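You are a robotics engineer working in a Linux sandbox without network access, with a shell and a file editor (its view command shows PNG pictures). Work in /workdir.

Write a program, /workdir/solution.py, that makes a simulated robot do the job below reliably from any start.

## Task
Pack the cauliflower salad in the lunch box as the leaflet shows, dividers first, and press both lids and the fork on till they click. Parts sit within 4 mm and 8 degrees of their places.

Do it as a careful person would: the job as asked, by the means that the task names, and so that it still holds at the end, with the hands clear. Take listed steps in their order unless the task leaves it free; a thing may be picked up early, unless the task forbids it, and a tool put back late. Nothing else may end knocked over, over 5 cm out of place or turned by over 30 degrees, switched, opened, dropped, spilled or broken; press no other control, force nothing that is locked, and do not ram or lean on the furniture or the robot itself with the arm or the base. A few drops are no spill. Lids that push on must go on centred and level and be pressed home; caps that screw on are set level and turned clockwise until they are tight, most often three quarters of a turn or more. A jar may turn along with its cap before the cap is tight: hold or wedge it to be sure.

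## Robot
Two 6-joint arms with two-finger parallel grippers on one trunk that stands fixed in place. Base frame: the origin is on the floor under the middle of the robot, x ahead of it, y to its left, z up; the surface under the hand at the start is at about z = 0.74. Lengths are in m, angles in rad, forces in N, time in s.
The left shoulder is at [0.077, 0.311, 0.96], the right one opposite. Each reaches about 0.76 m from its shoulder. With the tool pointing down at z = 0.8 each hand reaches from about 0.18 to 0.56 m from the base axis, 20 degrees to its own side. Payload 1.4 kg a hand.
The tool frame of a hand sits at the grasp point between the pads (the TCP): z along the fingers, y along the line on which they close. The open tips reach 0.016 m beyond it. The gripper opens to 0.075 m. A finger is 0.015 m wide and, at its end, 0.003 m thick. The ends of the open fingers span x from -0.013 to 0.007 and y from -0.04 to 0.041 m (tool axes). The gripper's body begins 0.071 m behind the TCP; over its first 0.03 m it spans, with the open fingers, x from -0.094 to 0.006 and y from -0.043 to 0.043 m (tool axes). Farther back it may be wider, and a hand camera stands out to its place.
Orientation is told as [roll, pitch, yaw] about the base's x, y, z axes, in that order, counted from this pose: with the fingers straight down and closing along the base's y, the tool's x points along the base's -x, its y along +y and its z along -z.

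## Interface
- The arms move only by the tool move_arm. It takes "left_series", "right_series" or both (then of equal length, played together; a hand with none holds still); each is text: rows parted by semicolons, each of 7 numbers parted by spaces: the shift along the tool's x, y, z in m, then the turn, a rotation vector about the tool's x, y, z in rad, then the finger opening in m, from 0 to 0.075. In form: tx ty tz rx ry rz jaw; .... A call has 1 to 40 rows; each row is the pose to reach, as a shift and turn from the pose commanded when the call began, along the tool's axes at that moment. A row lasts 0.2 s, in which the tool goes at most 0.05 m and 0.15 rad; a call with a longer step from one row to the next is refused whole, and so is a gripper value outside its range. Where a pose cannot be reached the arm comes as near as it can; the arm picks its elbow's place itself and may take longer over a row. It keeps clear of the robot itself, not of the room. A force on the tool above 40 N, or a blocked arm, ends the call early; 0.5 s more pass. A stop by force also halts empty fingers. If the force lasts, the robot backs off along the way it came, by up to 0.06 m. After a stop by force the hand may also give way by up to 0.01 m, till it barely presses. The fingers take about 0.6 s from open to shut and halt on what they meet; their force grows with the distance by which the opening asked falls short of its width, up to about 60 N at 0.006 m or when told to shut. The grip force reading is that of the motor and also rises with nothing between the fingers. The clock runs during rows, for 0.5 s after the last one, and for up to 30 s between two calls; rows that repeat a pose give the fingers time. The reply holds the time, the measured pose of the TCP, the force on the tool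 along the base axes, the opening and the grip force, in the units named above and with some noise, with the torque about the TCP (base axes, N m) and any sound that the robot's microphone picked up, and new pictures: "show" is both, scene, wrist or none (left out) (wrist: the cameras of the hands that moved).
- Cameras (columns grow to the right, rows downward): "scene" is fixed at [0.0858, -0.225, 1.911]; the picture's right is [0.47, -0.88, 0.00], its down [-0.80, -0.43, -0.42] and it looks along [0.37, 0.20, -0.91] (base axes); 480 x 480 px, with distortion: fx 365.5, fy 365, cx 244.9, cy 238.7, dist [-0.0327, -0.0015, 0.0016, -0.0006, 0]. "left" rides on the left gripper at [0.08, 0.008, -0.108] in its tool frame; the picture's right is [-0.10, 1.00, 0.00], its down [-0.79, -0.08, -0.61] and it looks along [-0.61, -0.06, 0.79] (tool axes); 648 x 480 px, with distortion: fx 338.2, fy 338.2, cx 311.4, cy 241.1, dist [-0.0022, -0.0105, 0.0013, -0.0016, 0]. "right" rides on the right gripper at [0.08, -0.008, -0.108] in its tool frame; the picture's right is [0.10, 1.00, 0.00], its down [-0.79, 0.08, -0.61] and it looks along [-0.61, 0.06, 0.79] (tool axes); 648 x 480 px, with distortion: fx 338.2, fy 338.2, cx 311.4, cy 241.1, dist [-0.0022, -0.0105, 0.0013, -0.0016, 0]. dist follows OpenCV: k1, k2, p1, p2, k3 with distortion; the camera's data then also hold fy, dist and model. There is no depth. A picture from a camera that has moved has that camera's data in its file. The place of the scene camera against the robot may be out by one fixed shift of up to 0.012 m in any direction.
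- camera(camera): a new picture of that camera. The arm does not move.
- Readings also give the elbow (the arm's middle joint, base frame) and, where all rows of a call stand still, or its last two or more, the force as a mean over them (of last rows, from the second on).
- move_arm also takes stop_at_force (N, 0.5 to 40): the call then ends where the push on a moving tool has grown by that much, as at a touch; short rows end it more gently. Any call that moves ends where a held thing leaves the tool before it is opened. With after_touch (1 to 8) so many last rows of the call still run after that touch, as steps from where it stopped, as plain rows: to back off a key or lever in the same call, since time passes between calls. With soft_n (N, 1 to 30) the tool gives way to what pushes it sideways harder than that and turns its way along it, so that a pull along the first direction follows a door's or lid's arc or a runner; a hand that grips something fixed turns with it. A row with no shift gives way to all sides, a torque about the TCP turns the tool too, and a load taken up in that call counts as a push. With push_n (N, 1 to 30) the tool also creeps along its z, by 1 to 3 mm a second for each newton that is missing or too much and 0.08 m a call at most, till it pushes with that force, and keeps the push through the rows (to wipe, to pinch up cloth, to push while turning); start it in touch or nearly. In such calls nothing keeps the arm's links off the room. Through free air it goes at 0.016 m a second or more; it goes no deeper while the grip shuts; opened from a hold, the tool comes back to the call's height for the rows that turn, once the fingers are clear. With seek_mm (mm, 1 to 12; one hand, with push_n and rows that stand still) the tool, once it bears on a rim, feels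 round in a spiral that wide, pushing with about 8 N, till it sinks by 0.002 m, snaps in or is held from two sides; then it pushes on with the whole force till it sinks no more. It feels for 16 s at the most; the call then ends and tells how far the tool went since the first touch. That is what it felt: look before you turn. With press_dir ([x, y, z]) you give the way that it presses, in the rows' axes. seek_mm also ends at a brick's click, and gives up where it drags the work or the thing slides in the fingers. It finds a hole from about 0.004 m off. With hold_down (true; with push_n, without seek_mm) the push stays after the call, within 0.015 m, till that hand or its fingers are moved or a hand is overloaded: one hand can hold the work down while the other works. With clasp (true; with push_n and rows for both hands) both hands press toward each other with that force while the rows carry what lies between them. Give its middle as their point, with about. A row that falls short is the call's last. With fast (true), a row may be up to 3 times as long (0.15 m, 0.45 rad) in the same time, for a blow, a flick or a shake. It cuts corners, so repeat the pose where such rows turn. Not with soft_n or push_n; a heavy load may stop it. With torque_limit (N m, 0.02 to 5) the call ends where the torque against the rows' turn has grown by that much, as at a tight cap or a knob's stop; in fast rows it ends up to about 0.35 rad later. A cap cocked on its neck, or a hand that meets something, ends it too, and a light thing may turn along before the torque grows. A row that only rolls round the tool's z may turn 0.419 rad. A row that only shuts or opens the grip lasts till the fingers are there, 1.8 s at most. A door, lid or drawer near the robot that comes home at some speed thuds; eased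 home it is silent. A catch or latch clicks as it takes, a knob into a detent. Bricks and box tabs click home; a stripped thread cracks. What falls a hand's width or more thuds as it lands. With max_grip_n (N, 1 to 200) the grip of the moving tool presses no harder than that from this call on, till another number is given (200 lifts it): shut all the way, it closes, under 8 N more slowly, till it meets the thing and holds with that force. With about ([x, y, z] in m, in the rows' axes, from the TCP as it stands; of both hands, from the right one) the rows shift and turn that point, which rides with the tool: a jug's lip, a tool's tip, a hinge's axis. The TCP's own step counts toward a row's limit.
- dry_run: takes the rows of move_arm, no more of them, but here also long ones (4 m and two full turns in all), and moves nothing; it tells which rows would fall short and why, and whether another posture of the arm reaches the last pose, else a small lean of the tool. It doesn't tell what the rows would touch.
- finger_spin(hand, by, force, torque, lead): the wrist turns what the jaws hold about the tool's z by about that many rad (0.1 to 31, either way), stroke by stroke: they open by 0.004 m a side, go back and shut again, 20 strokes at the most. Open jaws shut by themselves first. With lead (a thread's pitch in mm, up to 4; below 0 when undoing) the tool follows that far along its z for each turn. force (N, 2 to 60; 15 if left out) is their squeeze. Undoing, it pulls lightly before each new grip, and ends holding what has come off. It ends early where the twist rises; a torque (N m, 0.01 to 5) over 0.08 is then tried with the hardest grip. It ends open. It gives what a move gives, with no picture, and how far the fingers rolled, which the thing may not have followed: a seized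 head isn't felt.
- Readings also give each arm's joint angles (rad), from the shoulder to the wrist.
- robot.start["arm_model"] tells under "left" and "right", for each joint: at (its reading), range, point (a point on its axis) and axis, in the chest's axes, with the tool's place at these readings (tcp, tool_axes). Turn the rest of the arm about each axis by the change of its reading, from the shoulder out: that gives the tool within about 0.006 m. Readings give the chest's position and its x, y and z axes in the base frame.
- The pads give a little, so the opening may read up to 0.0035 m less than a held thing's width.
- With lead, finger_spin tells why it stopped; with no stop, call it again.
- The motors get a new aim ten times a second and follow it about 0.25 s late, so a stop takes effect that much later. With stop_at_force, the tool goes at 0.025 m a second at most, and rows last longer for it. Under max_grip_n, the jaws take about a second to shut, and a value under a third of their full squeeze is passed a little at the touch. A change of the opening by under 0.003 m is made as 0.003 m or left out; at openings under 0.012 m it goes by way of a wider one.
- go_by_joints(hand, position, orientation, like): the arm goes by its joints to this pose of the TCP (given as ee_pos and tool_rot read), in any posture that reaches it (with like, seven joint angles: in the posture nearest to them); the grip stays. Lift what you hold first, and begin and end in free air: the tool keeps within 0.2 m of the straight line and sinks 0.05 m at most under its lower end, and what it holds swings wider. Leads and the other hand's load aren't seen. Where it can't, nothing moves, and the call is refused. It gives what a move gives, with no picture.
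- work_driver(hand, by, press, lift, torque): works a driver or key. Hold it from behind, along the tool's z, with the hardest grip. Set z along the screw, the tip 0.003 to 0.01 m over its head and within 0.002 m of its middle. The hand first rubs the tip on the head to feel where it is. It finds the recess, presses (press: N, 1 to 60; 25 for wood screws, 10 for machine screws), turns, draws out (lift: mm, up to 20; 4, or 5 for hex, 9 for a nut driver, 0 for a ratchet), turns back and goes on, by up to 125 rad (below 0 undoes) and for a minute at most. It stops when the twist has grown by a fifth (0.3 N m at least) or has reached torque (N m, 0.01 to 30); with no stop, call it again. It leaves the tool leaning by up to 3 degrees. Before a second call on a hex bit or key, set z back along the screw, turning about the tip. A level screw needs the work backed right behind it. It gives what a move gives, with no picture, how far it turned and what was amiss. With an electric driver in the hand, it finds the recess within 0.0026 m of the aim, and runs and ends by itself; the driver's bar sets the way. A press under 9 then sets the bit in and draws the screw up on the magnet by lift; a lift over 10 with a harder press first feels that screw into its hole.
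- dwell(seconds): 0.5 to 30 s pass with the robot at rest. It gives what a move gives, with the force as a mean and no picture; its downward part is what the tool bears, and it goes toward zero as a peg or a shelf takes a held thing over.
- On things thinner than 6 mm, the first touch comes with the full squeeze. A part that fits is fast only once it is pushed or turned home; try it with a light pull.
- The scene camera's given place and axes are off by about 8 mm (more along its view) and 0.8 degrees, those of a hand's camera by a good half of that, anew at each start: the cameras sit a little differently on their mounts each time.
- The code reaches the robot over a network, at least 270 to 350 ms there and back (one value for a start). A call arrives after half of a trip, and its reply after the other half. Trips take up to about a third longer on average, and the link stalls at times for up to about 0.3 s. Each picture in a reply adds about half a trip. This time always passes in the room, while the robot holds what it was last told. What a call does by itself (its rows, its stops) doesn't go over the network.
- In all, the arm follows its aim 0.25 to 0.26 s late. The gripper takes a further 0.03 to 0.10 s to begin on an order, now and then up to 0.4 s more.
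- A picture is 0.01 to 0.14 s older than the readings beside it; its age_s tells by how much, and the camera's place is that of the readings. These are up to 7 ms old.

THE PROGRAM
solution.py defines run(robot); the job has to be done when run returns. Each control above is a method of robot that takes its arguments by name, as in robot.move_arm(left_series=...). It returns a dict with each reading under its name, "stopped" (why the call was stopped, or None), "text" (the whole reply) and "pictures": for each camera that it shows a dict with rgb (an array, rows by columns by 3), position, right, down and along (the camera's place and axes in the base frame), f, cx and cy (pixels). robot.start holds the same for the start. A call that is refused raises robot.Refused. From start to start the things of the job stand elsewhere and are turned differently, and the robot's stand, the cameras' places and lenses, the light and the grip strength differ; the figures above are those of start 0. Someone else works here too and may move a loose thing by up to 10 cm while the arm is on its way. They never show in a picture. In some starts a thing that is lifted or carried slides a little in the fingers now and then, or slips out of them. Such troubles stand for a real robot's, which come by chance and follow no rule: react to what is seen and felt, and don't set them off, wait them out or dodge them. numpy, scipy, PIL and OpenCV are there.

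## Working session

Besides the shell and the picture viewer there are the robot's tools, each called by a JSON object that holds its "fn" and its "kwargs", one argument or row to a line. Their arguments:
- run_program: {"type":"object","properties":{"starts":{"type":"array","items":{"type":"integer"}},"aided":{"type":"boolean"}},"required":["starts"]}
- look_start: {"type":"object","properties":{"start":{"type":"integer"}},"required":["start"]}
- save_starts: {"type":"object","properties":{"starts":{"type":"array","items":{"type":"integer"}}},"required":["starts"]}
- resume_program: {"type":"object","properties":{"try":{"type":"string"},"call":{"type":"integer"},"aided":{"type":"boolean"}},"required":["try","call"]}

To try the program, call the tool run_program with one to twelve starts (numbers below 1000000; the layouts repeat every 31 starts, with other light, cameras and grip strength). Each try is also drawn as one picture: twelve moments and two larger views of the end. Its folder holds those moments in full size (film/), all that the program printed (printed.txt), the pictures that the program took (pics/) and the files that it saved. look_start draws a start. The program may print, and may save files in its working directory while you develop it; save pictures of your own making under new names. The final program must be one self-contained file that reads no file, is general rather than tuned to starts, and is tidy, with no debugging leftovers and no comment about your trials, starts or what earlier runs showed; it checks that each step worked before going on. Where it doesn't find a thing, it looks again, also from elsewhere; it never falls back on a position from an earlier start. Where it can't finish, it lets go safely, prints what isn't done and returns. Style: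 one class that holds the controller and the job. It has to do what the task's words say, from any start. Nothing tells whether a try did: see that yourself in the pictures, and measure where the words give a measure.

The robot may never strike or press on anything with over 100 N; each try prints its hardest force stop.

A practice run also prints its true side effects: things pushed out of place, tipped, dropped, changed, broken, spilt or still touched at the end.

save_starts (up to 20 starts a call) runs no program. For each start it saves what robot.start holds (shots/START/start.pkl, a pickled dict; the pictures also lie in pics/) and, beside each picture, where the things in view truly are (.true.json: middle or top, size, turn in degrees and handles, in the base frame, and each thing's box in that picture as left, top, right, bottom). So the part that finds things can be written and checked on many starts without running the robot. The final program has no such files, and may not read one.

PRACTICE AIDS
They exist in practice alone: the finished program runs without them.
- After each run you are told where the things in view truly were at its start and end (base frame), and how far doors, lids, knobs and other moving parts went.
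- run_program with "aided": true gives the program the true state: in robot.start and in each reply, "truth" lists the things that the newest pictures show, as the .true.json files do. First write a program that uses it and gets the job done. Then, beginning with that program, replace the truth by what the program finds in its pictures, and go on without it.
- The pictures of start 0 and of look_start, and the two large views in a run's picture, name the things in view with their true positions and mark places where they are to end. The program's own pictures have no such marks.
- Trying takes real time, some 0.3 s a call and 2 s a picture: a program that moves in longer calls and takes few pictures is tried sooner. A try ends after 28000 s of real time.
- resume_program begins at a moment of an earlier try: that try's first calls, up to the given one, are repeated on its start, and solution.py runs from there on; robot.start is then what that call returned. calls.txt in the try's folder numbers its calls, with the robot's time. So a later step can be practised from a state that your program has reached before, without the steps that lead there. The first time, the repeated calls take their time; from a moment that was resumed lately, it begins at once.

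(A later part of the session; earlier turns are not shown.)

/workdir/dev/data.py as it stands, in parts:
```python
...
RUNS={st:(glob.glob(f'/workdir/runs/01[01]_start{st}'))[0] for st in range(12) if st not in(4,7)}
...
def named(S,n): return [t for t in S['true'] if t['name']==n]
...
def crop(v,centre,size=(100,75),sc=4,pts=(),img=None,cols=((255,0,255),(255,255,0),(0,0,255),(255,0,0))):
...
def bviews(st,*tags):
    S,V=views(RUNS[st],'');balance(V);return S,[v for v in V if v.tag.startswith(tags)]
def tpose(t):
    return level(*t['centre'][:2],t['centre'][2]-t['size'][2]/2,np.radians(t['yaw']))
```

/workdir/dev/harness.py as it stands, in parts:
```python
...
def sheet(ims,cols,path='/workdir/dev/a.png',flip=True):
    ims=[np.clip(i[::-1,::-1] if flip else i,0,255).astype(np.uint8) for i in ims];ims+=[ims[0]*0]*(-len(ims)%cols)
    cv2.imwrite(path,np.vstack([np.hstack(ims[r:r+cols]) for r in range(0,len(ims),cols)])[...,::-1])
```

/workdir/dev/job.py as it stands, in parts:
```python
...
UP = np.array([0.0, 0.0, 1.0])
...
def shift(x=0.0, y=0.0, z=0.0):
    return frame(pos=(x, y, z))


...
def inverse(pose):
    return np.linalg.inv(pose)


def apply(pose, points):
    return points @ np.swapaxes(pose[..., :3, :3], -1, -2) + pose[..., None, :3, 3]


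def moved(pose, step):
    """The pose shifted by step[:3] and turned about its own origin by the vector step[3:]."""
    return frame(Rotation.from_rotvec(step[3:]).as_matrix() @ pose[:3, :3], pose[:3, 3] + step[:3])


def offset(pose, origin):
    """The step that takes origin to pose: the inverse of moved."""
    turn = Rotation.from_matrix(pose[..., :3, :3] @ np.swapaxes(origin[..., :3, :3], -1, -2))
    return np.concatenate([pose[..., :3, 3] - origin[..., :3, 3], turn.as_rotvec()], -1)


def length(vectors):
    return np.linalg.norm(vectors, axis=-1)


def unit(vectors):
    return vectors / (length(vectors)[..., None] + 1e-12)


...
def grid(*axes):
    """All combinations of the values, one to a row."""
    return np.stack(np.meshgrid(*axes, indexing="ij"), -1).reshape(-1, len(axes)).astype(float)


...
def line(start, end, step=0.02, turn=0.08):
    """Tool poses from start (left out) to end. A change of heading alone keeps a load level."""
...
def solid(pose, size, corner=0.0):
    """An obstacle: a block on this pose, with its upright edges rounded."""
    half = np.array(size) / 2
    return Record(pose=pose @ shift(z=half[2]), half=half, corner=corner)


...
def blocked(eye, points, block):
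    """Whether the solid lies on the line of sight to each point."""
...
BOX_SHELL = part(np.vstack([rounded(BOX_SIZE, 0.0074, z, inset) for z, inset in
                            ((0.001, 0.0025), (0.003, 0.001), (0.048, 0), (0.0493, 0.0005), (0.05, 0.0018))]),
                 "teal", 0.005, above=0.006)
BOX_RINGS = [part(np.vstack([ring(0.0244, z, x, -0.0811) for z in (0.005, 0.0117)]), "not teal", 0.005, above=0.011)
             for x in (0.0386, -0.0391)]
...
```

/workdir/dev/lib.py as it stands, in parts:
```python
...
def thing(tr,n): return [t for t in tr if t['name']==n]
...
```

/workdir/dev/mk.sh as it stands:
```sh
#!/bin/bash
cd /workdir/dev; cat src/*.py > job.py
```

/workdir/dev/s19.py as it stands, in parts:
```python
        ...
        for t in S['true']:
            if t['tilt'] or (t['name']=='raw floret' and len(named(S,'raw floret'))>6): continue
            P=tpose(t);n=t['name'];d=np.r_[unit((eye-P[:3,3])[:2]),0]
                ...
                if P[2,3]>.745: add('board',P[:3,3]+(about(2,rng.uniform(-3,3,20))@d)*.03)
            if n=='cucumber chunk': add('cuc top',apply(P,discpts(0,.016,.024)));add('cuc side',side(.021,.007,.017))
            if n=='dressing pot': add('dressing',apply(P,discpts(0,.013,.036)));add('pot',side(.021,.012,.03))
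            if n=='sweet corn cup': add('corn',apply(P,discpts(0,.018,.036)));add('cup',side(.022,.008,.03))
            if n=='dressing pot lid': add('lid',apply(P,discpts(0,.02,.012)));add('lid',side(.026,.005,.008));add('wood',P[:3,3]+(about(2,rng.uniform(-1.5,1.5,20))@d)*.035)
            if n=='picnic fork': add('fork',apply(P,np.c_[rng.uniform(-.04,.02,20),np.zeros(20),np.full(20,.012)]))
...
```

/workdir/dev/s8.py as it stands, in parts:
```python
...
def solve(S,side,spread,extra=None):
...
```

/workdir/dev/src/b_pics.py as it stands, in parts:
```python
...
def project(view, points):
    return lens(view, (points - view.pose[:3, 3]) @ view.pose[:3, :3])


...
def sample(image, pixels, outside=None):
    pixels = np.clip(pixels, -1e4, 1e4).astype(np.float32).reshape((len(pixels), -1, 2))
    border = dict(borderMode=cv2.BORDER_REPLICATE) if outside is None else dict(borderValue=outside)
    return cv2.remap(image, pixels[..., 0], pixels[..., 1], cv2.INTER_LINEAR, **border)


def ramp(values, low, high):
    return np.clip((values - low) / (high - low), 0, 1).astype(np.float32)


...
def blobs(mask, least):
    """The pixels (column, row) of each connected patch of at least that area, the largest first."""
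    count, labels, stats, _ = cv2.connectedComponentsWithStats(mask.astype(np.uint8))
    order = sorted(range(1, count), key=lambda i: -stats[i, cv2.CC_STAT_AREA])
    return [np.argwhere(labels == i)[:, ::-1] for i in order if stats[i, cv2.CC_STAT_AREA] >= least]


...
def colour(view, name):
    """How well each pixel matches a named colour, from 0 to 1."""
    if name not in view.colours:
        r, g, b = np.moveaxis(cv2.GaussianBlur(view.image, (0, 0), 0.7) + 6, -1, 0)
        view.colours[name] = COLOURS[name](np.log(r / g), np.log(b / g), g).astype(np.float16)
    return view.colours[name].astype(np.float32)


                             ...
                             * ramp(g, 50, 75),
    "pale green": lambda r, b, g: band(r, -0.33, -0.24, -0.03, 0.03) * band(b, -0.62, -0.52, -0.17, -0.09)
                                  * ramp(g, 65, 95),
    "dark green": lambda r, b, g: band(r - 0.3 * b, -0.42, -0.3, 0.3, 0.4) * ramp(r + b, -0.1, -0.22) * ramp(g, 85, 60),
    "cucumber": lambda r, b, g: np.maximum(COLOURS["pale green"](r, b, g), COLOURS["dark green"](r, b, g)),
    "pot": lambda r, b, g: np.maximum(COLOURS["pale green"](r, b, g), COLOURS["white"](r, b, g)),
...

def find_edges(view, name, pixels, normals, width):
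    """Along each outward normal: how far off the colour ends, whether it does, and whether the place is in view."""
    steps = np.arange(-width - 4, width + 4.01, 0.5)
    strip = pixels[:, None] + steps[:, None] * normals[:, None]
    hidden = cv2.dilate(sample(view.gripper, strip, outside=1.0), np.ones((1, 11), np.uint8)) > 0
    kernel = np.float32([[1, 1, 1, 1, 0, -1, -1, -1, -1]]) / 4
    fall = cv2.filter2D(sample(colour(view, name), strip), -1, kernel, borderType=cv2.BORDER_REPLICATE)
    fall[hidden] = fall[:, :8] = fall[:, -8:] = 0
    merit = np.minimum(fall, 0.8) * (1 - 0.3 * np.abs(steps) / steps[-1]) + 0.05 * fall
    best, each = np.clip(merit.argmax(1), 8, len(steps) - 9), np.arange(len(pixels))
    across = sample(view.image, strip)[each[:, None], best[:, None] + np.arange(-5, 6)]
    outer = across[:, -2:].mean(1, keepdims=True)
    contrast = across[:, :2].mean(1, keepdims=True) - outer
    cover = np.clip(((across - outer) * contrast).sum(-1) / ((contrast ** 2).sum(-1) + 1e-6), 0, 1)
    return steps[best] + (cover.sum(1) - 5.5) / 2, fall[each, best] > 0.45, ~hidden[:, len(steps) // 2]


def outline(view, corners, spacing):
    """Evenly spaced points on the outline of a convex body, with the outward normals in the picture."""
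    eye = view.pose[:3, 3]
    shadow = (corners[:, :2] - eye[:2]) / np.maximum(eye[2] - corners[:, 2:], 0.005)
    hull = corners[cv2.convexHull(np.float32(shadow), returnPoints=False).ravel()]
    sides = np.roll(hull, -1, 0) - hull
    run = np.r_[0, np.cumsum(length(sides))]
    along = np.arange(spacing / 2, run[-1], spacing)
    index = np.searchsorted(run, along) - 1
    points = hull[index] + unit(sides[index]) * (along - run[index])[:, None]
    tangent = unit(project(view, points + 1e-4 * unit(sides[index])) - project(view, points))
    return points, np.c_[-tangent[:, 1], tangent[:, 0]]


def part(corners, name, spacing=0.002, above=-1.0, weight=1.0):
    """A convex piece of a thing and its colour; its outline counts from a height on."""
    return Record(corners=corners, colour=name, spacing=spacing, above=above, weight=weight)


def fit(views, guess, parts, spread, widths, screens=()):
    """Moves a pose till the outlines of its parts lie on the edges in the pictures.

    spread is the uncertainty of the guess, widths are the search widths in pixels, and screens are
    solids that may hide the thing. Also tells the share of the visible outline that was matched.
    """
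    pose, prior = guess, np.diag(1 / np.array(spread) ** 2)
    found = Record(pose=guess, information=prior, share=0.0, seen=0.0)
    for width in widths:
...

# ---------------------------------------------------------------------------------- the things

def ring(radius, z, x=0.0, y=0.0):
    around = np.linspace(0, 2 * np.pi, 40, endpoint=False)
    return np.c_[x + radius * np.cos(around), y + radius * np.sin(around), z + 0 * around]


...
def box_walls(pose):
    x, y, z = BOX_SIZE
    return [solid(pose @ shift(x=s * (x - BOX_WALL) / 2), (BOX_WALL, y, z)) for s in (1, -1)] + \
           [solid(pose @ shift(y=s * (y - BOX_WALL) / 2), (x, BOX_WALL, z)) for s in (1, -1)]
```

View /workdir/dev/a.png

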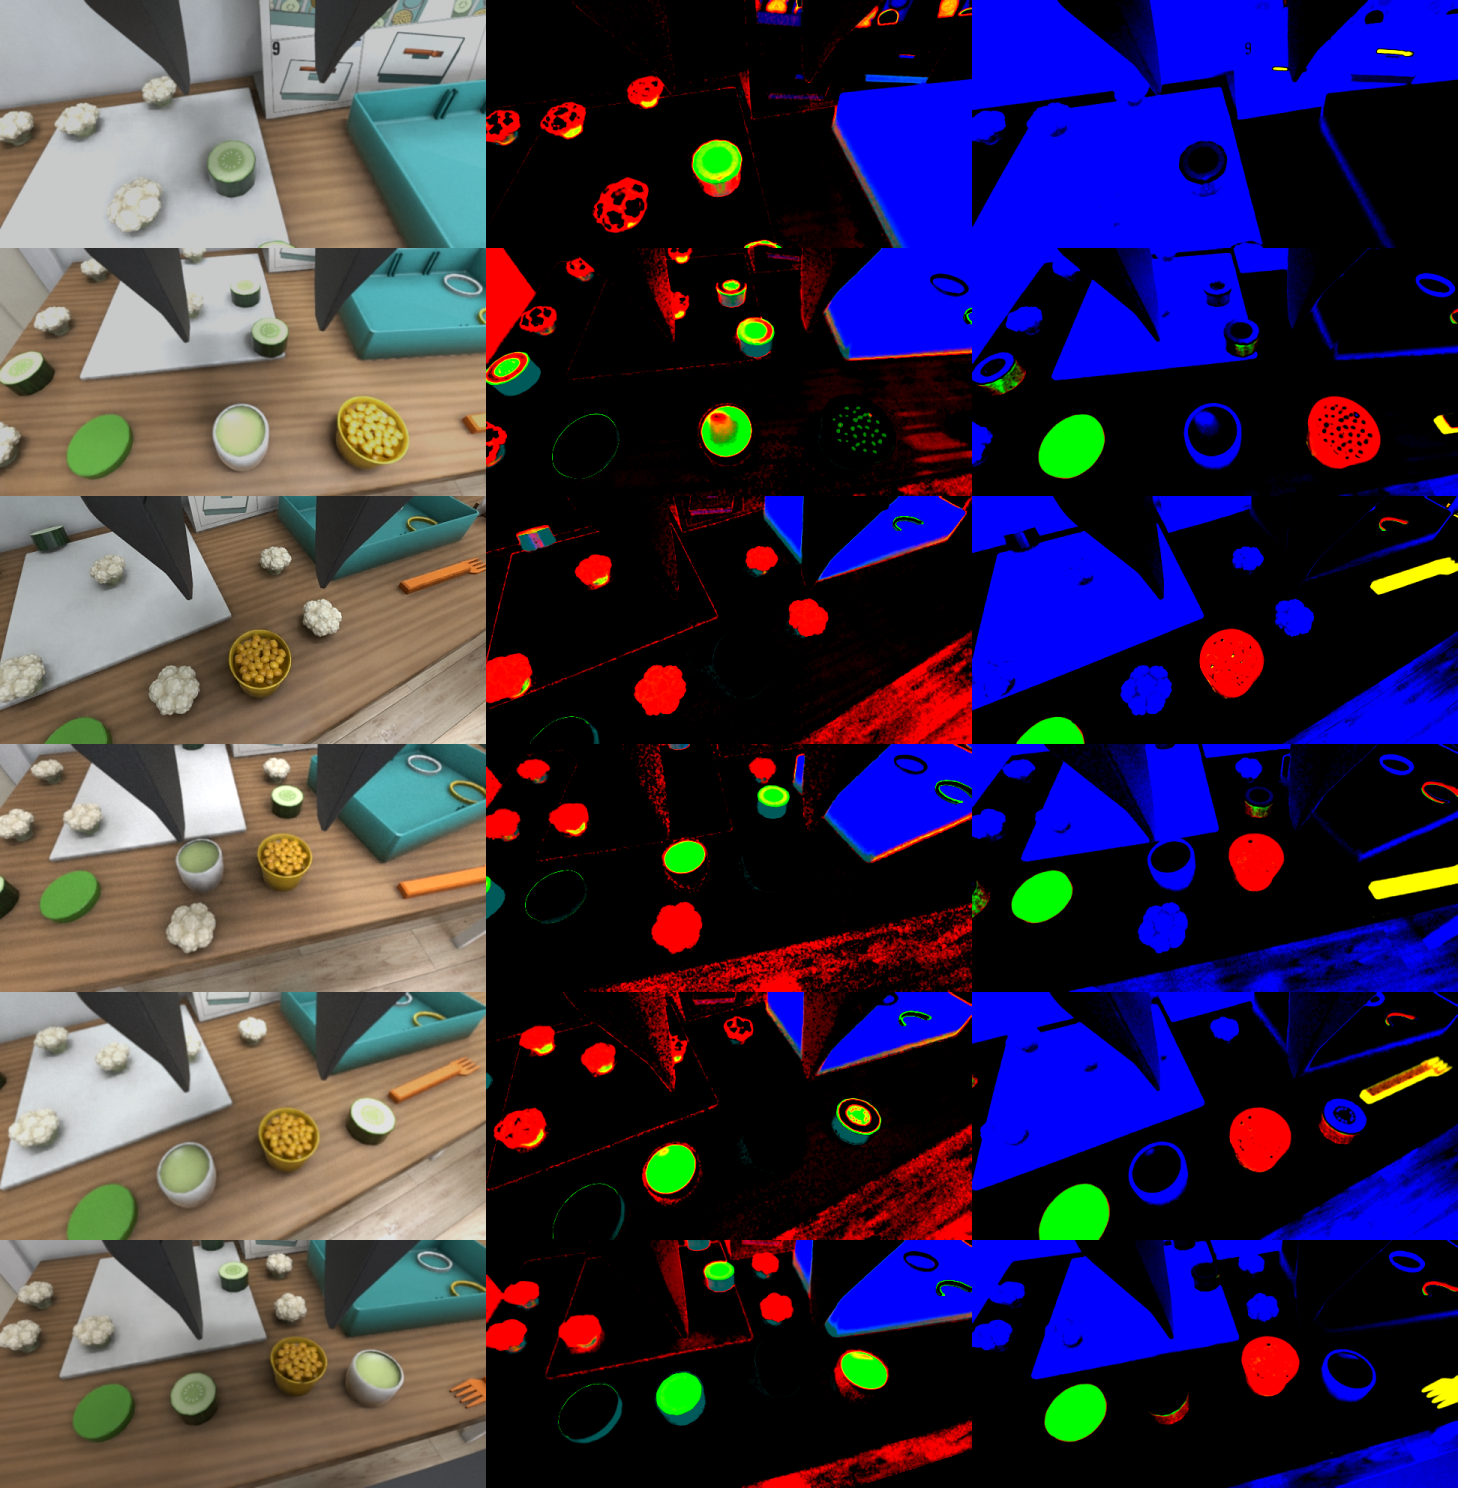

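```bash
cd /workdir; python - <<'E'
p='dev/src/b_pics.py';s=open(p).read()
a=s.index('def find_edges');b=s.index('def outline')
s=s[:a]+'''def find_edges(view, name, pixels, normals, width):
    """The best edge along each outward normal: how far off it is, its merit, and whether the place
    is in view. An edge counts most where the named colour ends at it."""
    steps = np.arange(-width - 4, width + 4.01, 0.5)
    strip = pixels[:, None] + steps[:, None] * normals[:, None]
    hidden = cv2.dilate(sample(view.gripper, strip, outside=1.0), np.ones((1, 11), np.uint8)) > 0
    kernel = np.float32([[1, 1, 1, 1, 1, 0, -1, -1, -1, -1, -1]]) / 5
    across = sample(view.image, strip)
    change = cv2.filter2D(np.log(across + 25), -1, kernel)
    contrast = np.hypot(change.mean(2), 2.5 * np.ptp(change, axis=2))
    fall = cv2.filter2D(sample(colour(view, name), strip), -1, kernel)
    merit = ramp(contrast, 0.05, 0.2) * (0.4 + 0.6 * np.minimum(1.25 * fall, 1))
    merit[hidden] = merit[:, :8] = merit[:, -8:] = 0
    rank = merit * (1 - 0.3 * np.abs(steps) / steps[-1]) * (1 + 0.3 * np.sqrt(contrast))
    best, each = np.clip(rank.argmax(1), 8, len(steps) - 9), np.arange(len(pixels))
    across = across[each[:, None], best[:, None] + np.arange(-5, 6)]
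    outer = across[:, -2:].mean(1, keepdims=True)
    jump = across[:, :2].mean(1, keepdims=True) - outer
    cover = np.clip(((across - outer) * jump).sum(-1) / ((jump ** 2).sum(-1) + 1e-6), 0, 1)
    return steps[best] + (cover.sum(1) - 5.5) / 2, merit[each, best], ~hidden[:, len(steps) // 2]


'''+s[b:]
a=s.index('def fit(');b=s.index('# ---------------------------------------------------------------------------------- the things')
s=s[:a]+'''def edge_marks(view, pose, piece, width, screens):
    """Points of a part's outline with the edges that the picture shows near them."""
    points, normals = outline(view, apply(pose, piece.corners), piece.spacing)
    own, pixels, eye = apply(inverse(pose), points), project(view, points), view.pose[:3, 3]
    gaps, merit, shown = find_edges(view, piece.colour, pixels, normals, width)
    wanted = own[:, 2] > piece.above
    free = wanted & ((points - eye) @ view.pose[:3, 2] > 0.03)
    for block in list(screens) + [Record(**{**vars(own_block), "pose": pose @ own_block.pose}) for own_block in piece.behind]:
        free &= ~blocked(eye, points, block)
    good = free & (merit > 0.25)
    return Record(view=view, own=own[good], normals=normals[good], edges=(pixels + gaps[:, None] * normals)[good],
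                  merit=merit[good], weight=piece.weight, wanted=wanted.sum(), visible=(free & (shown | good)).sum())


def fit(views, guess, parts, spread, widths, screens=()):
    """Moves a pose till the outlines of its parts lie on the edges in the pictures.

    spread is the uncertainty of the guess, widths are the search widths in pixels, and screens are
    solids that may hide the thing. Also tells how much of the outline was in view (seen), and the
    share of that which was matched.
    """
    pose, prior = guess, np.diag(1 / np.array(spread) ** 2)
    for width in widths:
        marks = [edge_marks(view, pose, piece, width, screens) for view in views for piece in parts]
        visible = sum(mark.visible for mark in marks)
        seen = visible / max(sum(mark.wanted for mark in marks), 1)
        if sum(len(mark.own) for mark in marks) < 6:
            return Record(pose=guess, information=prior, share=0.0, seen=seen)
        merit = np.concatenate([mark.merit for mark in marks])
        trust = np.concatenate([mark.merit * mark.weight for mark in marks]) ** 2
        scale, firm = max(width / 6, 0.5), prior * (10 if width > 10 else 1)
        for _ in range(4):
            misses, rows = [], []
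            for mark in marks:
                points = apply(pose, mark.own)
                along = (project(mark.view, points + np.eye(4, 3)[:, None] * 1e-5) - mark.edges) * mark.normals
                slope = (along[:3] - along[3]).sum(-1).T / 1e-5
                misses.append(along[3].sum(-1))
                rows.append(np.c_[slope, np.cross(points - pose[:3, 3], slope)])
            misses, rows = np.concatenate(misses), np.vstack(rows)
            weights = trust / (scale ** 2 + misses ** 2)
            information = rows.T @ (rows * weights[:, None]) + firm
            pose = moved(pose, -np.linalg.solve(information, rows.T @ (weights * misses) + firm @ offset(pose, guess)))
    return Record(pose=pose, information=information, share=merit[np.abs(misses) < 2.5 * scale].sum() / visible, seen=seen)


'''+s[b:]
s=s.replace('''def part(corners, name, spacing=0.002, above=-1.0, weight=1.0):
    """A convex piece of a thing and its colour; its outline counts from a height on."""
    return Record(corners=corners, colour=name, spacing=spacing, above=above, weight=weight)''','''def part(corners, name, spacing=0.002, above=-1.0, weight=1.0, behind=()):
    """A convex piece of a thing and its colour. Its outline counts from a height on, and where it
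    is not behind the solids that stand for other pieces."""
    return Record(corners=corners, colour=name, spacing=spacing, above=above, weight=weight, behind=behind)''')
open(p,'w').write(s)
E
dev/mk.sh; cat > dev/s21.py <<'E'
from data import *
D={st:bviews(st,'hover','survey') for st in RUNS}
def lathe(pr): return np.vstack([ring(r/1000,z/1000) for r,z in pr])
def shape(name,col,prof,x0,above=-1,W=(12,6,4)):
    obs=[]
    for st,(S,V) in D.items():
        for t in named(S,name):
            if t['tilt']: continue
            for v in V:
                u=project(v,np.array([t['centre']]))[0]
                if 60<u[0]<590 and 55<u[1]<190 and length(v.pose[:3,3]-t['centre'])<.25 and (t['centre']-v.pose[:3,3])@v.pose[:3,2]>0: obs.append([v,tpose(t)])
    x=np.array(x0,float)
    for it in range(4):
        pc=part(lathe(prof(x)),col,above=above);M=[];E=[]
        for v,P in obs:
            f=fit([v],P,[pc],[.005,.005,.0005,1e-4,1e-4,1e-4],W)
            if f.share>.35 and f.seen>.8: M.append((v,f.pose,edge_marks(v,f.pose,pc,4,())));E.append(np.r_[offset(f.pose,P)[:3]*1e3,f.share])
        def res(x):
            c=lathe(prof(x));o=[]
            for v,P,m in M:
                px=project(v,apply(P,c));o.append(((px@m.normals.T).max(0)-(m.edges*m.normals).sum(1))*m.merit)
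            return np.r_[np.concatenate(o),(x-x0)*.5]
        r=least_squares(res,x,loss='soft_l1',f_scale=.7,max_nfev=8);x=r.x
    print(name,len(obs),len(M),np.round(prof(x),1).tolist(),'res',np.median(abs(r.fun)).round(2),'err',np.mean(E,0).round(2),np.std(E,0).round(2))
    pc=lathe(prof(x));return [crop(v,P[:3,3]+.02*UP,(110,110),2,[outline(v,apply(P,pc),.003)[0]]) for v,P,m in M[::max(1,len(M)//8)][:8]]
ims=shape('raw floret','cream',lambda x:[(x[0],11),(x[1],15),(x[2],20),(x[3],25),(x[4],30),(x[5],33.5)],[14,18,19.5,18,12,4],W=(12,7,6))
ims+=shape('cucumber chunk','cucumber',lambda x:[(x[0],0.5),(x[1],x[2])],[20.5,20.5,24])
ims+=shape('cucumber chunk','pale green',lambda x:[(x[0],24)],[20])
ims+=shape('sweet corn cup','yellow',lambda x:[(x[0],0.5),(x[1],37),(x[1]-.5,38)],[19,26.5])
ims+=shape('dressing pot','pot',lambda x:[(x[0],0.5),(x[1],10),(x[2],20),(x[3],28),(x[4],36.5)],[18,20,22,22.5,22.5])
ims+=shape('dressing pot lid','green',lambda x:[(x[0],0.3),(x[1],11),(x[1]-1,12)],[26,26])
sheet(ims[::-1],8)
E
time OMP_NUM_THREADS=1 python dev/s21.py
```

```text
raw floret 95 91 [[14.5, 11.0], [17.8, 15.0], [20.0, 20.0], [18.7, 25.0], [10.2, 30.0], [2.5, 33.5]] res 1.1 err [0.51 0.84 0.03 0.74] [1.38 1.27 0.31 0.09]
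cucumber chunk 43 42 [[20.3, 0.5], [20.3, 24.2]] res 0.34 err [-0.92  1.05 -0.01  0.84] [1.03 1.2  0.78 0.1 ]
cucumber chunk 43 41 [[20.3, 24.0]] res 0.26 err [-0.93  1.03  0.16  0.97] [0.96 1.26 0.68 0.06]
sweet corn cup 22 22 [[19.4, 0.5], [26.6, 37.0], [26.1, 38.0]] res 0.46 err [0.5  0.38 0.21 0.92] [1.18 1.36 0.64 0.06]
dressing pot 21 21 [[17.1, 0.5], [21.2, 10.0], [22.6, 20.0], [22.4, 28.0], [22.4, 36.5]] res 0.37 err [0.27 0.38 0.12 0.75] [1.46 1.   0.67 0.08]
dressing pot lid 22 22 [[25.8, 0.3], [25.8, 11.0], [24.8, 12.0]] res 0.17 err [ 0.4   0.94 -0.26  0.98] [1.29 1.28 0.77 0.02]
real	0m41.686s
user	0m40.549s
sys	0m1.165s
```

View /workdir/dev/a.png

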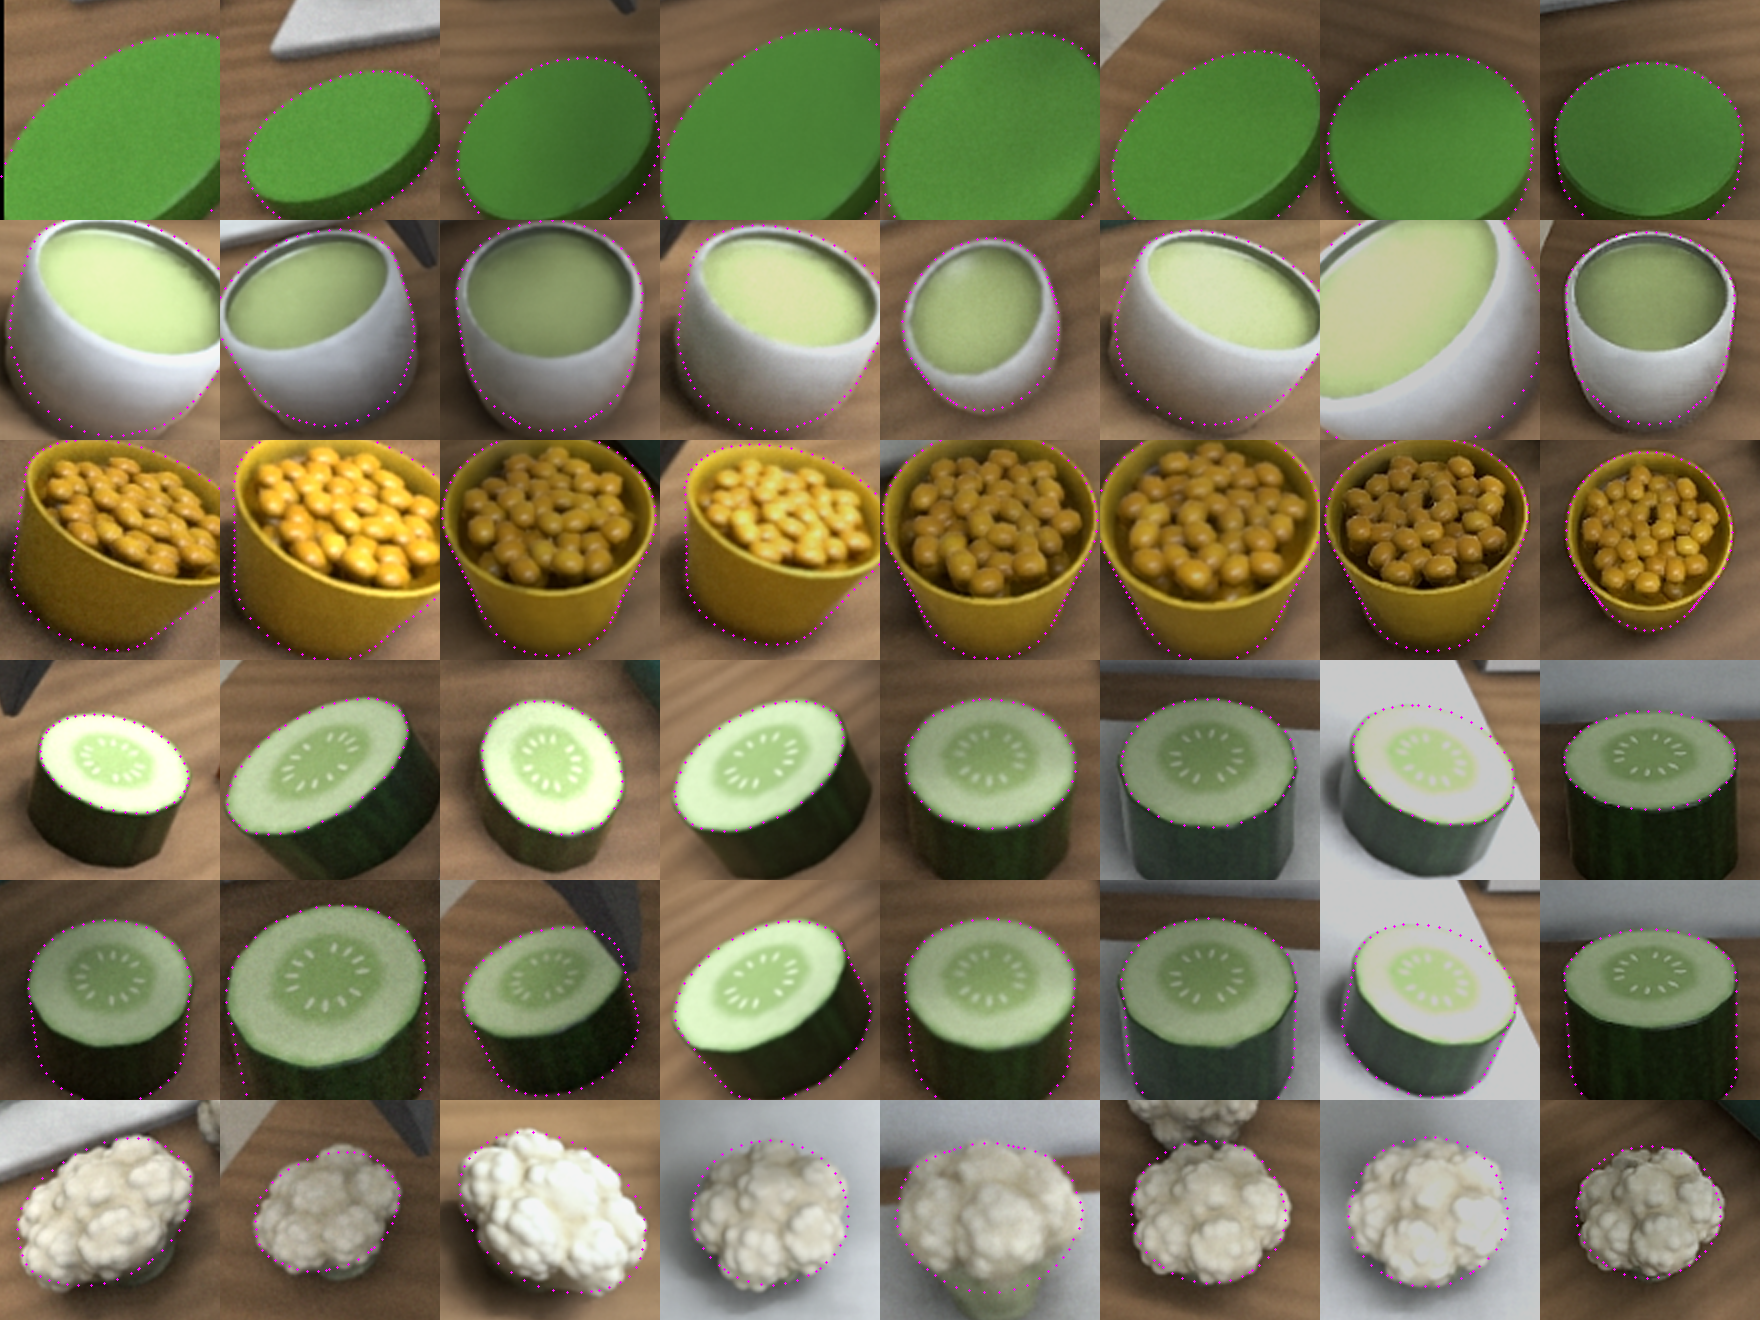

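```bash
cd /workdir; cat > dev/s22.py <<'E'
from data import *
ims=[];F=[]
for st in RUNS:
    S,V=bviews(st,'')
    print(st,[(t['centre'],t['size'],t['yaw']) for t in named(S,'picnic fork')],[(t['centre'],t['size'],t['yaw']) for t in named(S,'divider rack')],[(t['centre'],t['yaw']) for t in named(S,'lunch box lid')],named(S,'lunch box')[0]['centre'])
    for v in V:
        B=[b for b in blobs(colour(v,'orange')>.6,2500)]
        if B: F.append((len(B[0]),st,v,B[0]))
F.sort(key=lambda f:-f[0])
for n,st,v,b in F[:9]:
    ims.append(crop(v,(b.min(0)+b.max(0))/2,(300,200),2));print(st,v.n,n)
sheet(ims,3)
E
time OMP_NUM_THREADS=1 python dev/s22.py
```

```text
0 [] [] [([0.584, -0.487, 0.754], -90.0)] [0.498, -0.164, 0.765]
1 [([0.333, 0.021, 0.746], [0.141, 0.023, 0.012], -90.0)] [] [([0.552, -0.372, 0.754], -89.0)] [0.491, 0.037, 0.765]
2 [([0.351, 0.01, 0.746], [0.141, 0.023, 0.012], -78.0)] [] [([0.574, -0.437, 0.754], -103.0)] [0.503, 0.022, 0.765]
3 [([0.311, -0.097, 0.746], [0.141, 0.023, 0.012], -90.0)] [] [([0.523, -0.444, 0.754], -92.0)] [0.439, -0.107, 0.765]
5 [] [] [([0.51, -0.488, 0.754], 80.0)] [0.445, -0.113, 0.765]
6 [] [] [([0.554, -0.4, 0.754], -94.0)] [0.503, -0.028, 0.765]
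8 [] [] [([0.565, -0.4, 0.754], -97.0)] [0.456, -0.045, 0.765]
9 [] [] [([0.498, -0.461, 0.754], -89.0)] [0.444, -0.075, 0.765]
10 [] [] [([0.587, -0.412, 0.754], -92.0)] [0.49, -0.019, 0.765]
11 [] [] [([0.448, -0.364, 0.754], -91.0)] [0.386, 0.027, 0.765]
5 56 10411
0 27 9131
2 147 8601
5 11 8219
0 52 8088
0 13 8009
5 54 7838
1 149 7788
3 150 7745
real	0m27.415s
user	0m26.690s
sys	0m1.045s
```

View /workdir/dev/a.png

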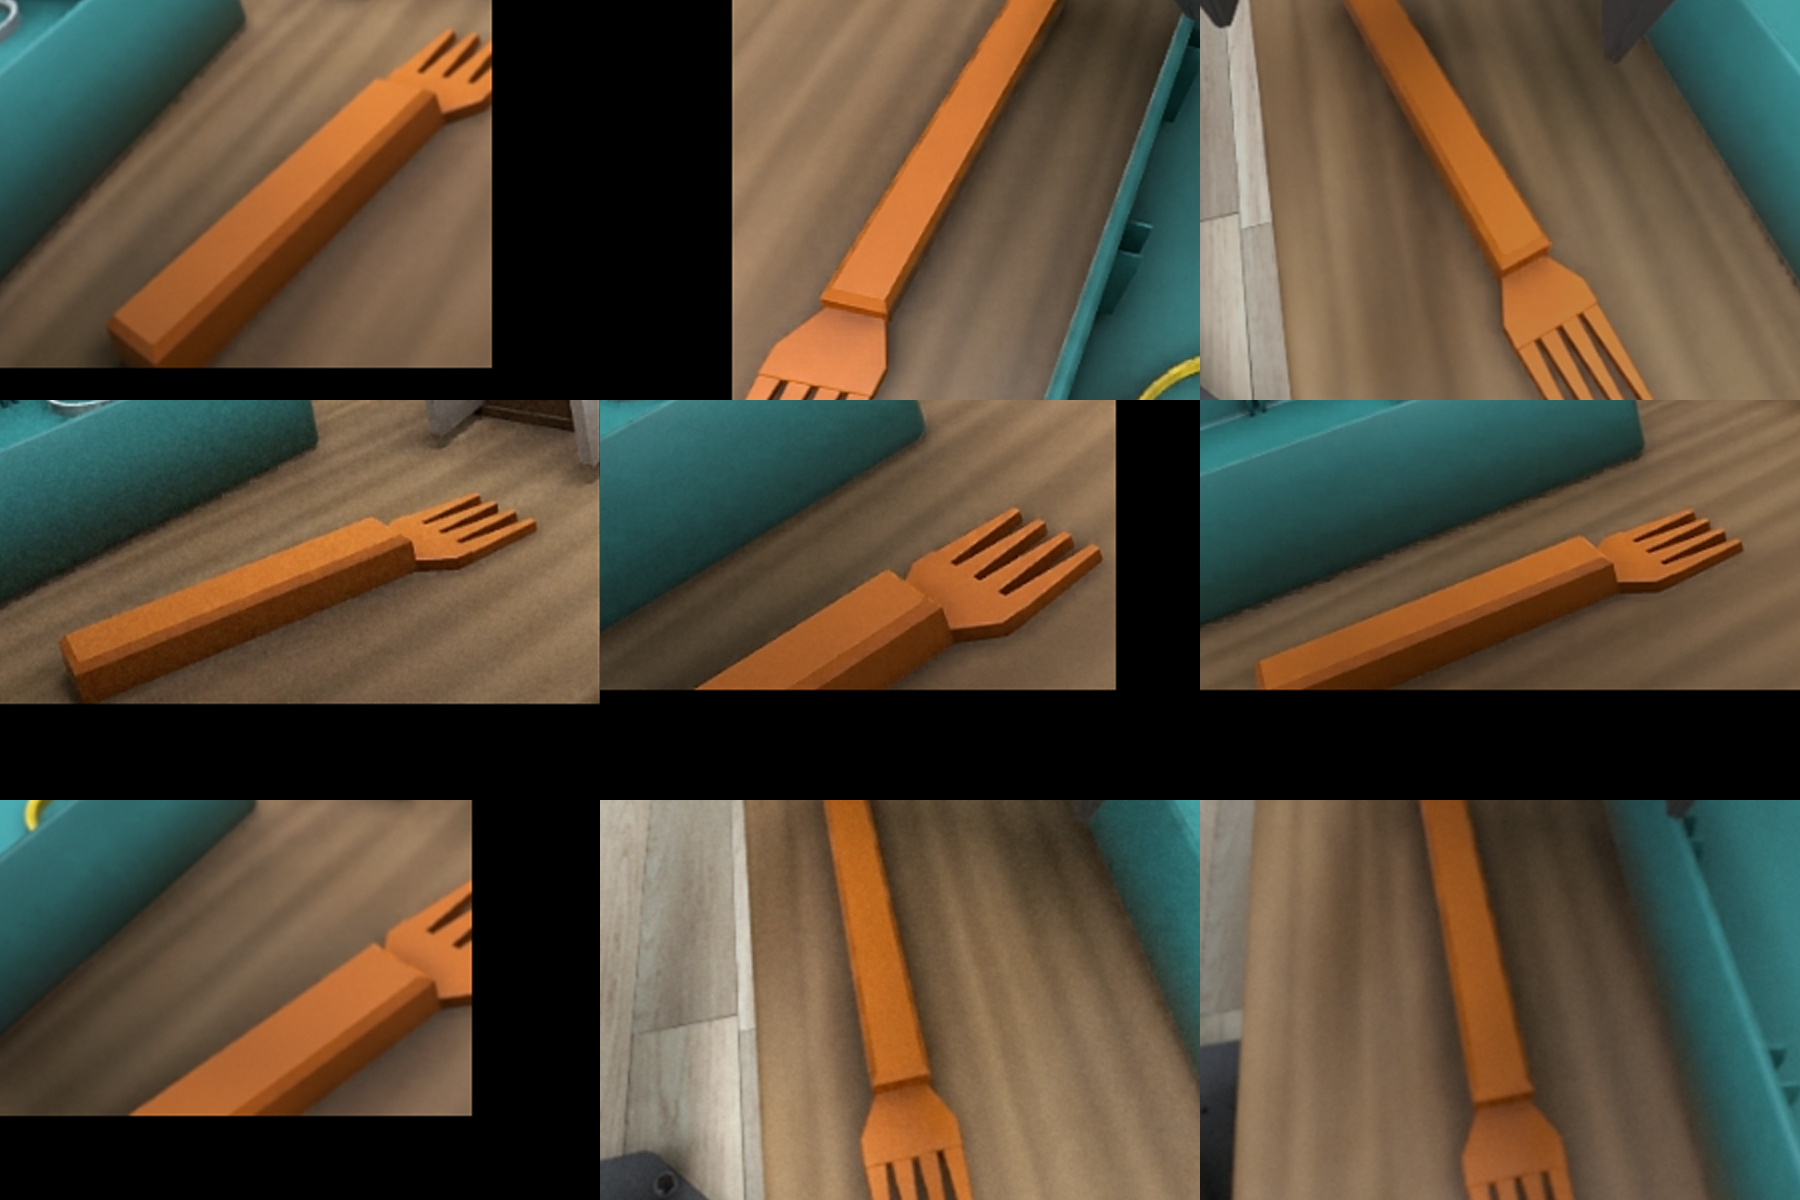

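```bash
cd /workdir; cat > dev/s23.py <<'E'
from data import *
D={st:bviews(st,'') for st in (0,1,2,3,5,8,10)}
def shape(name,make,x0,rng=.33,W=(14,7,4),seen=.55,size=(300,200),sc=2,n=3,screens=lambda S,P:()):
    obs=[]
    for st,(S,V) in D.items():
        for t in named(S,name):
            for v in V:
                u=project(v,np.array([t['centre']]))[0]
                if 20<u[0]<630 and 20<u[1]<230 and length(v.pose[:3,3]-t['centre'])<rng and (t['centre']-v.pose[:3,3])@v.pose[:3,2]>0: obs.append([v,tpose(t),screens(S,tpose(t))])
    x=np.array(x0,float)
    for it in range(3):
        pcs=make(x);M=[];E=[]
        for v,P,sc_ in obs:
            f=fit([v],P,pcs,[.005,.005,.001,.005,.005,.03],W,sc_)
            if f.share>.5 and f.seen>seen: M.append((v,f.pose,[edge_marks(v,f.pose,pc,4,sc_) for pc in pcs]));E.append(np.r_[offset(f.pose,P)[[0,1,2,5]]*1e3,f.share])
        def res(x):
            pcs=make(x);o=[]
            for v,P,ms in M:
                for m,pc in zip(ms,pcs):
                    if len(m.own): px=project(v,apply(P,pc.corners));o.append(((px@m.normals.T).max(0)-(m.edges*m.normals).sum(1))*m.merit)
            return np.r_[np.concatenate(o),(x-x0)*.5]
        r=least_squares(res,x,loss='soft_l1',f_scale=.7,max_nfev=8);x=r.x
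    print(name,len(obs),len(M),x.round(1),'res',np.median(abs(r.fun)).round(2),'err',np.mean(E,0).round(2),np.std(E,0).round(2))
    pcs=make(x);M.sort(key=lambda m:length(m[0].pose[:3,3]-m[1][:3,3]))
    return [crop(v,P[:3,3]+.01*UP,size,sc,[outline(v,apply(P,pc.corners),.003)[0] for pc in pcs]) for v,P,m in M[:n]]
G=lambda *a:grid(*a)/1000
def fork(x):
    h=np.vstack([G([-70.5,x[0]],[-x[1],x[1]],[0,12-x[2]]),G([-70.5+x[2],x[0]-x[2]],[x[2]-x[1],x[1]-x[2]],[12])])
    d=np.vstack([G([x[0]],[-x[1],x[1]],[0,x[3]]),G([x[4]],[-11.5,11.5],[0,x[3]]),G([70.5],[-x[5],x[5]],[0,x[3]])])
    return [part(h,'orange',behind=[solid(shift(x=.05),(.04,.022,.003))]),part(d,'orange',behind=[solid(shift(x=-.018),(.104,.014,.012))])]
ims=shape('picnic fork',fork,[34,7,1.5,3,44,10.5])
def lid(x):
    fr=np.vstack([G([-x[6],x[6]],[-x[7],x[7]],[0.3,x[0]])]);cl=np.vstack([G([-x[1],x[1]],[-x[2],x[2]],[x[3],x[4]]),G([-x[1],x[1]],[-x[5],x[5]],[29])])
    return [part(fr,'teal',.005),part(cl,'teal')]
ims+=shape('lunch box lid',lid,[12,30,12,12,26,11,122,85],rng=.36,seen=.4)
def div(x): return [part(np.vstack([G([-x[1],x[1]],[-1.5,1.5],[x[0],x[2]]),G([x[0]-77.5,77.5-x[0]],[-1.5,1.5],[0])]),'white',.004,above=.016)]
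ims+=shape('divider',div,[4,77.5,44],screens=lambda S,P:[solid(tpose(t),t['size']) for t in named(S,'divider') if length(tpose(t)[:3,3]-P[:3,3])>.01])
sheet(ims[::-1],3)
E
time OMP_NUM_THREADS=1 python dev/s23.py
```

```text
picnic fork 31 30 [32.8  6.9  2.3  2.5 42.   9.9] res 0.23 err [ 0.6   1.38 -0.54 -2.4   0.85] [1.05 1.85 0.94 7.25 0.1 ]
lunch box lid 14 14 [ 11.1  29.6  12.7  13.   26.4  11.1 122.9  85.3] res 0.17 err [ 1.55 -2.63 -1.66 -0.26  0.97] [0.94 1.29 0.47 6.7  0.02]
divider 47 45 [ 4.  77.4 42.2] res 0.31 err [ 0.19 -1.2  -0.04  3.08  0.98] [1.14 1.09 0.25 6.13 0.05]
real	0m22.203s
user	0m20.736s
sys	0m1.574s
```

View /workdir/dev/a.png

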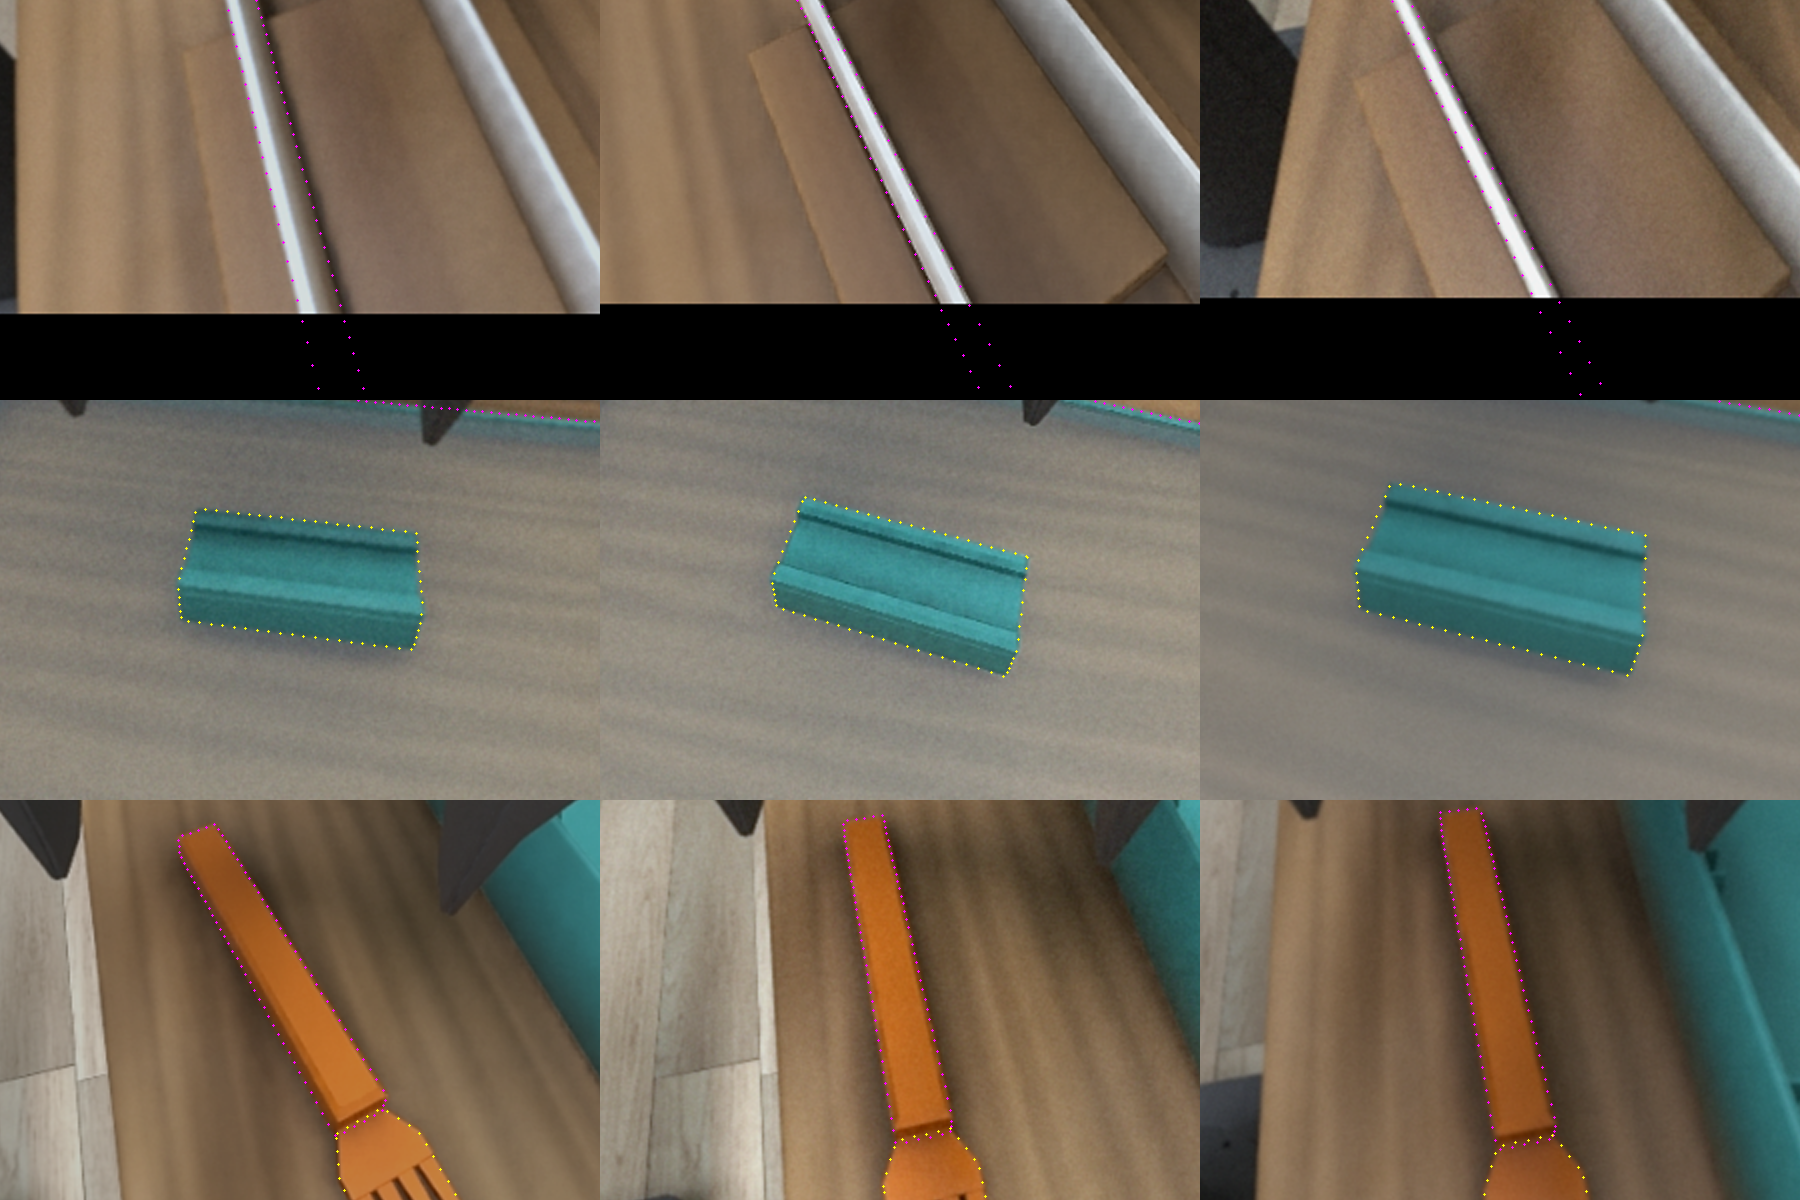

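```bash
cd /workdir; cat > dev/s24.py <<'E'
from data import *
rows=[];top=[]
for st in (0,2,5,8):
    S,V=bviews(st,'cal');c=[]
    for v in V:
        f=fit([v],S['box'],[BOX_SHELL]+BOX_RINGS,[.02]*3+[.07]*3,(8,5,3,3),box_walls(S['box']))
        if f.share<.7: continue
        eye=apply(inverse(f.pose),v.pose[:3,3][None])[0]
        for s in(1,-1):
            for y in(.0115,-.046):
                p=np.array([s*.075,y,.04]);u=project(v,apply(f.pose,p[None]))[0]
                if (20<u[0]<630 and 15<u[1]<450) and v.gripper[max(0,int(u[1])-25):int(u[1])+25,max(0,int(u[0])-20):int(u[0])+20].max()==0 and (eye-p)[0]*s<-.02:
                    c.append((abs(unit(eye-p)[1])*2+length(eye-p)*3,v,f.pose,s,y))
    c.sort(key=lambda k:k[0])
    for y0 in(.0115,-.046):
      for _,v,B,s,y in [k for k in c if k[4]==y0][:3]:
        ys=y+np.arange(-.015,.015,.0001);zs=np.arange(.056,.012,-.0001)
        P=np.stack(np.broadcast_arrays(s*.074,ys[None,:],zs[:,None]),-1)
        im=np.clip(sample(v.image,project(v,apply(B,P.reshape(-1,3))).reshape(len(zs),len(ys),2))*1.6,0,255).astype(np.uint8)
        for k in range(0,300,10): cv2.line(im,(k,0),(k,12 if k%50==0 else 5),(255,0,255))
        im[::4,150]=(255,0,255)
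        for k in range(10,440,50): cv2.line(im,(0,k),(12,k),(255,0,255))
        cv2.putText(im,f'{st} s{s} y{y*1e3:.1f}',(20,30),0,.5,(255,255,0));rows.append(im[:440,:300])
sheet(rows[:18],6,flip=False)
E
time OMP_NUM_THREADS=1 python dev/s24.py
```

```text
real	0m12.953s
user	0m12.853s
sys	0m0.160s
```

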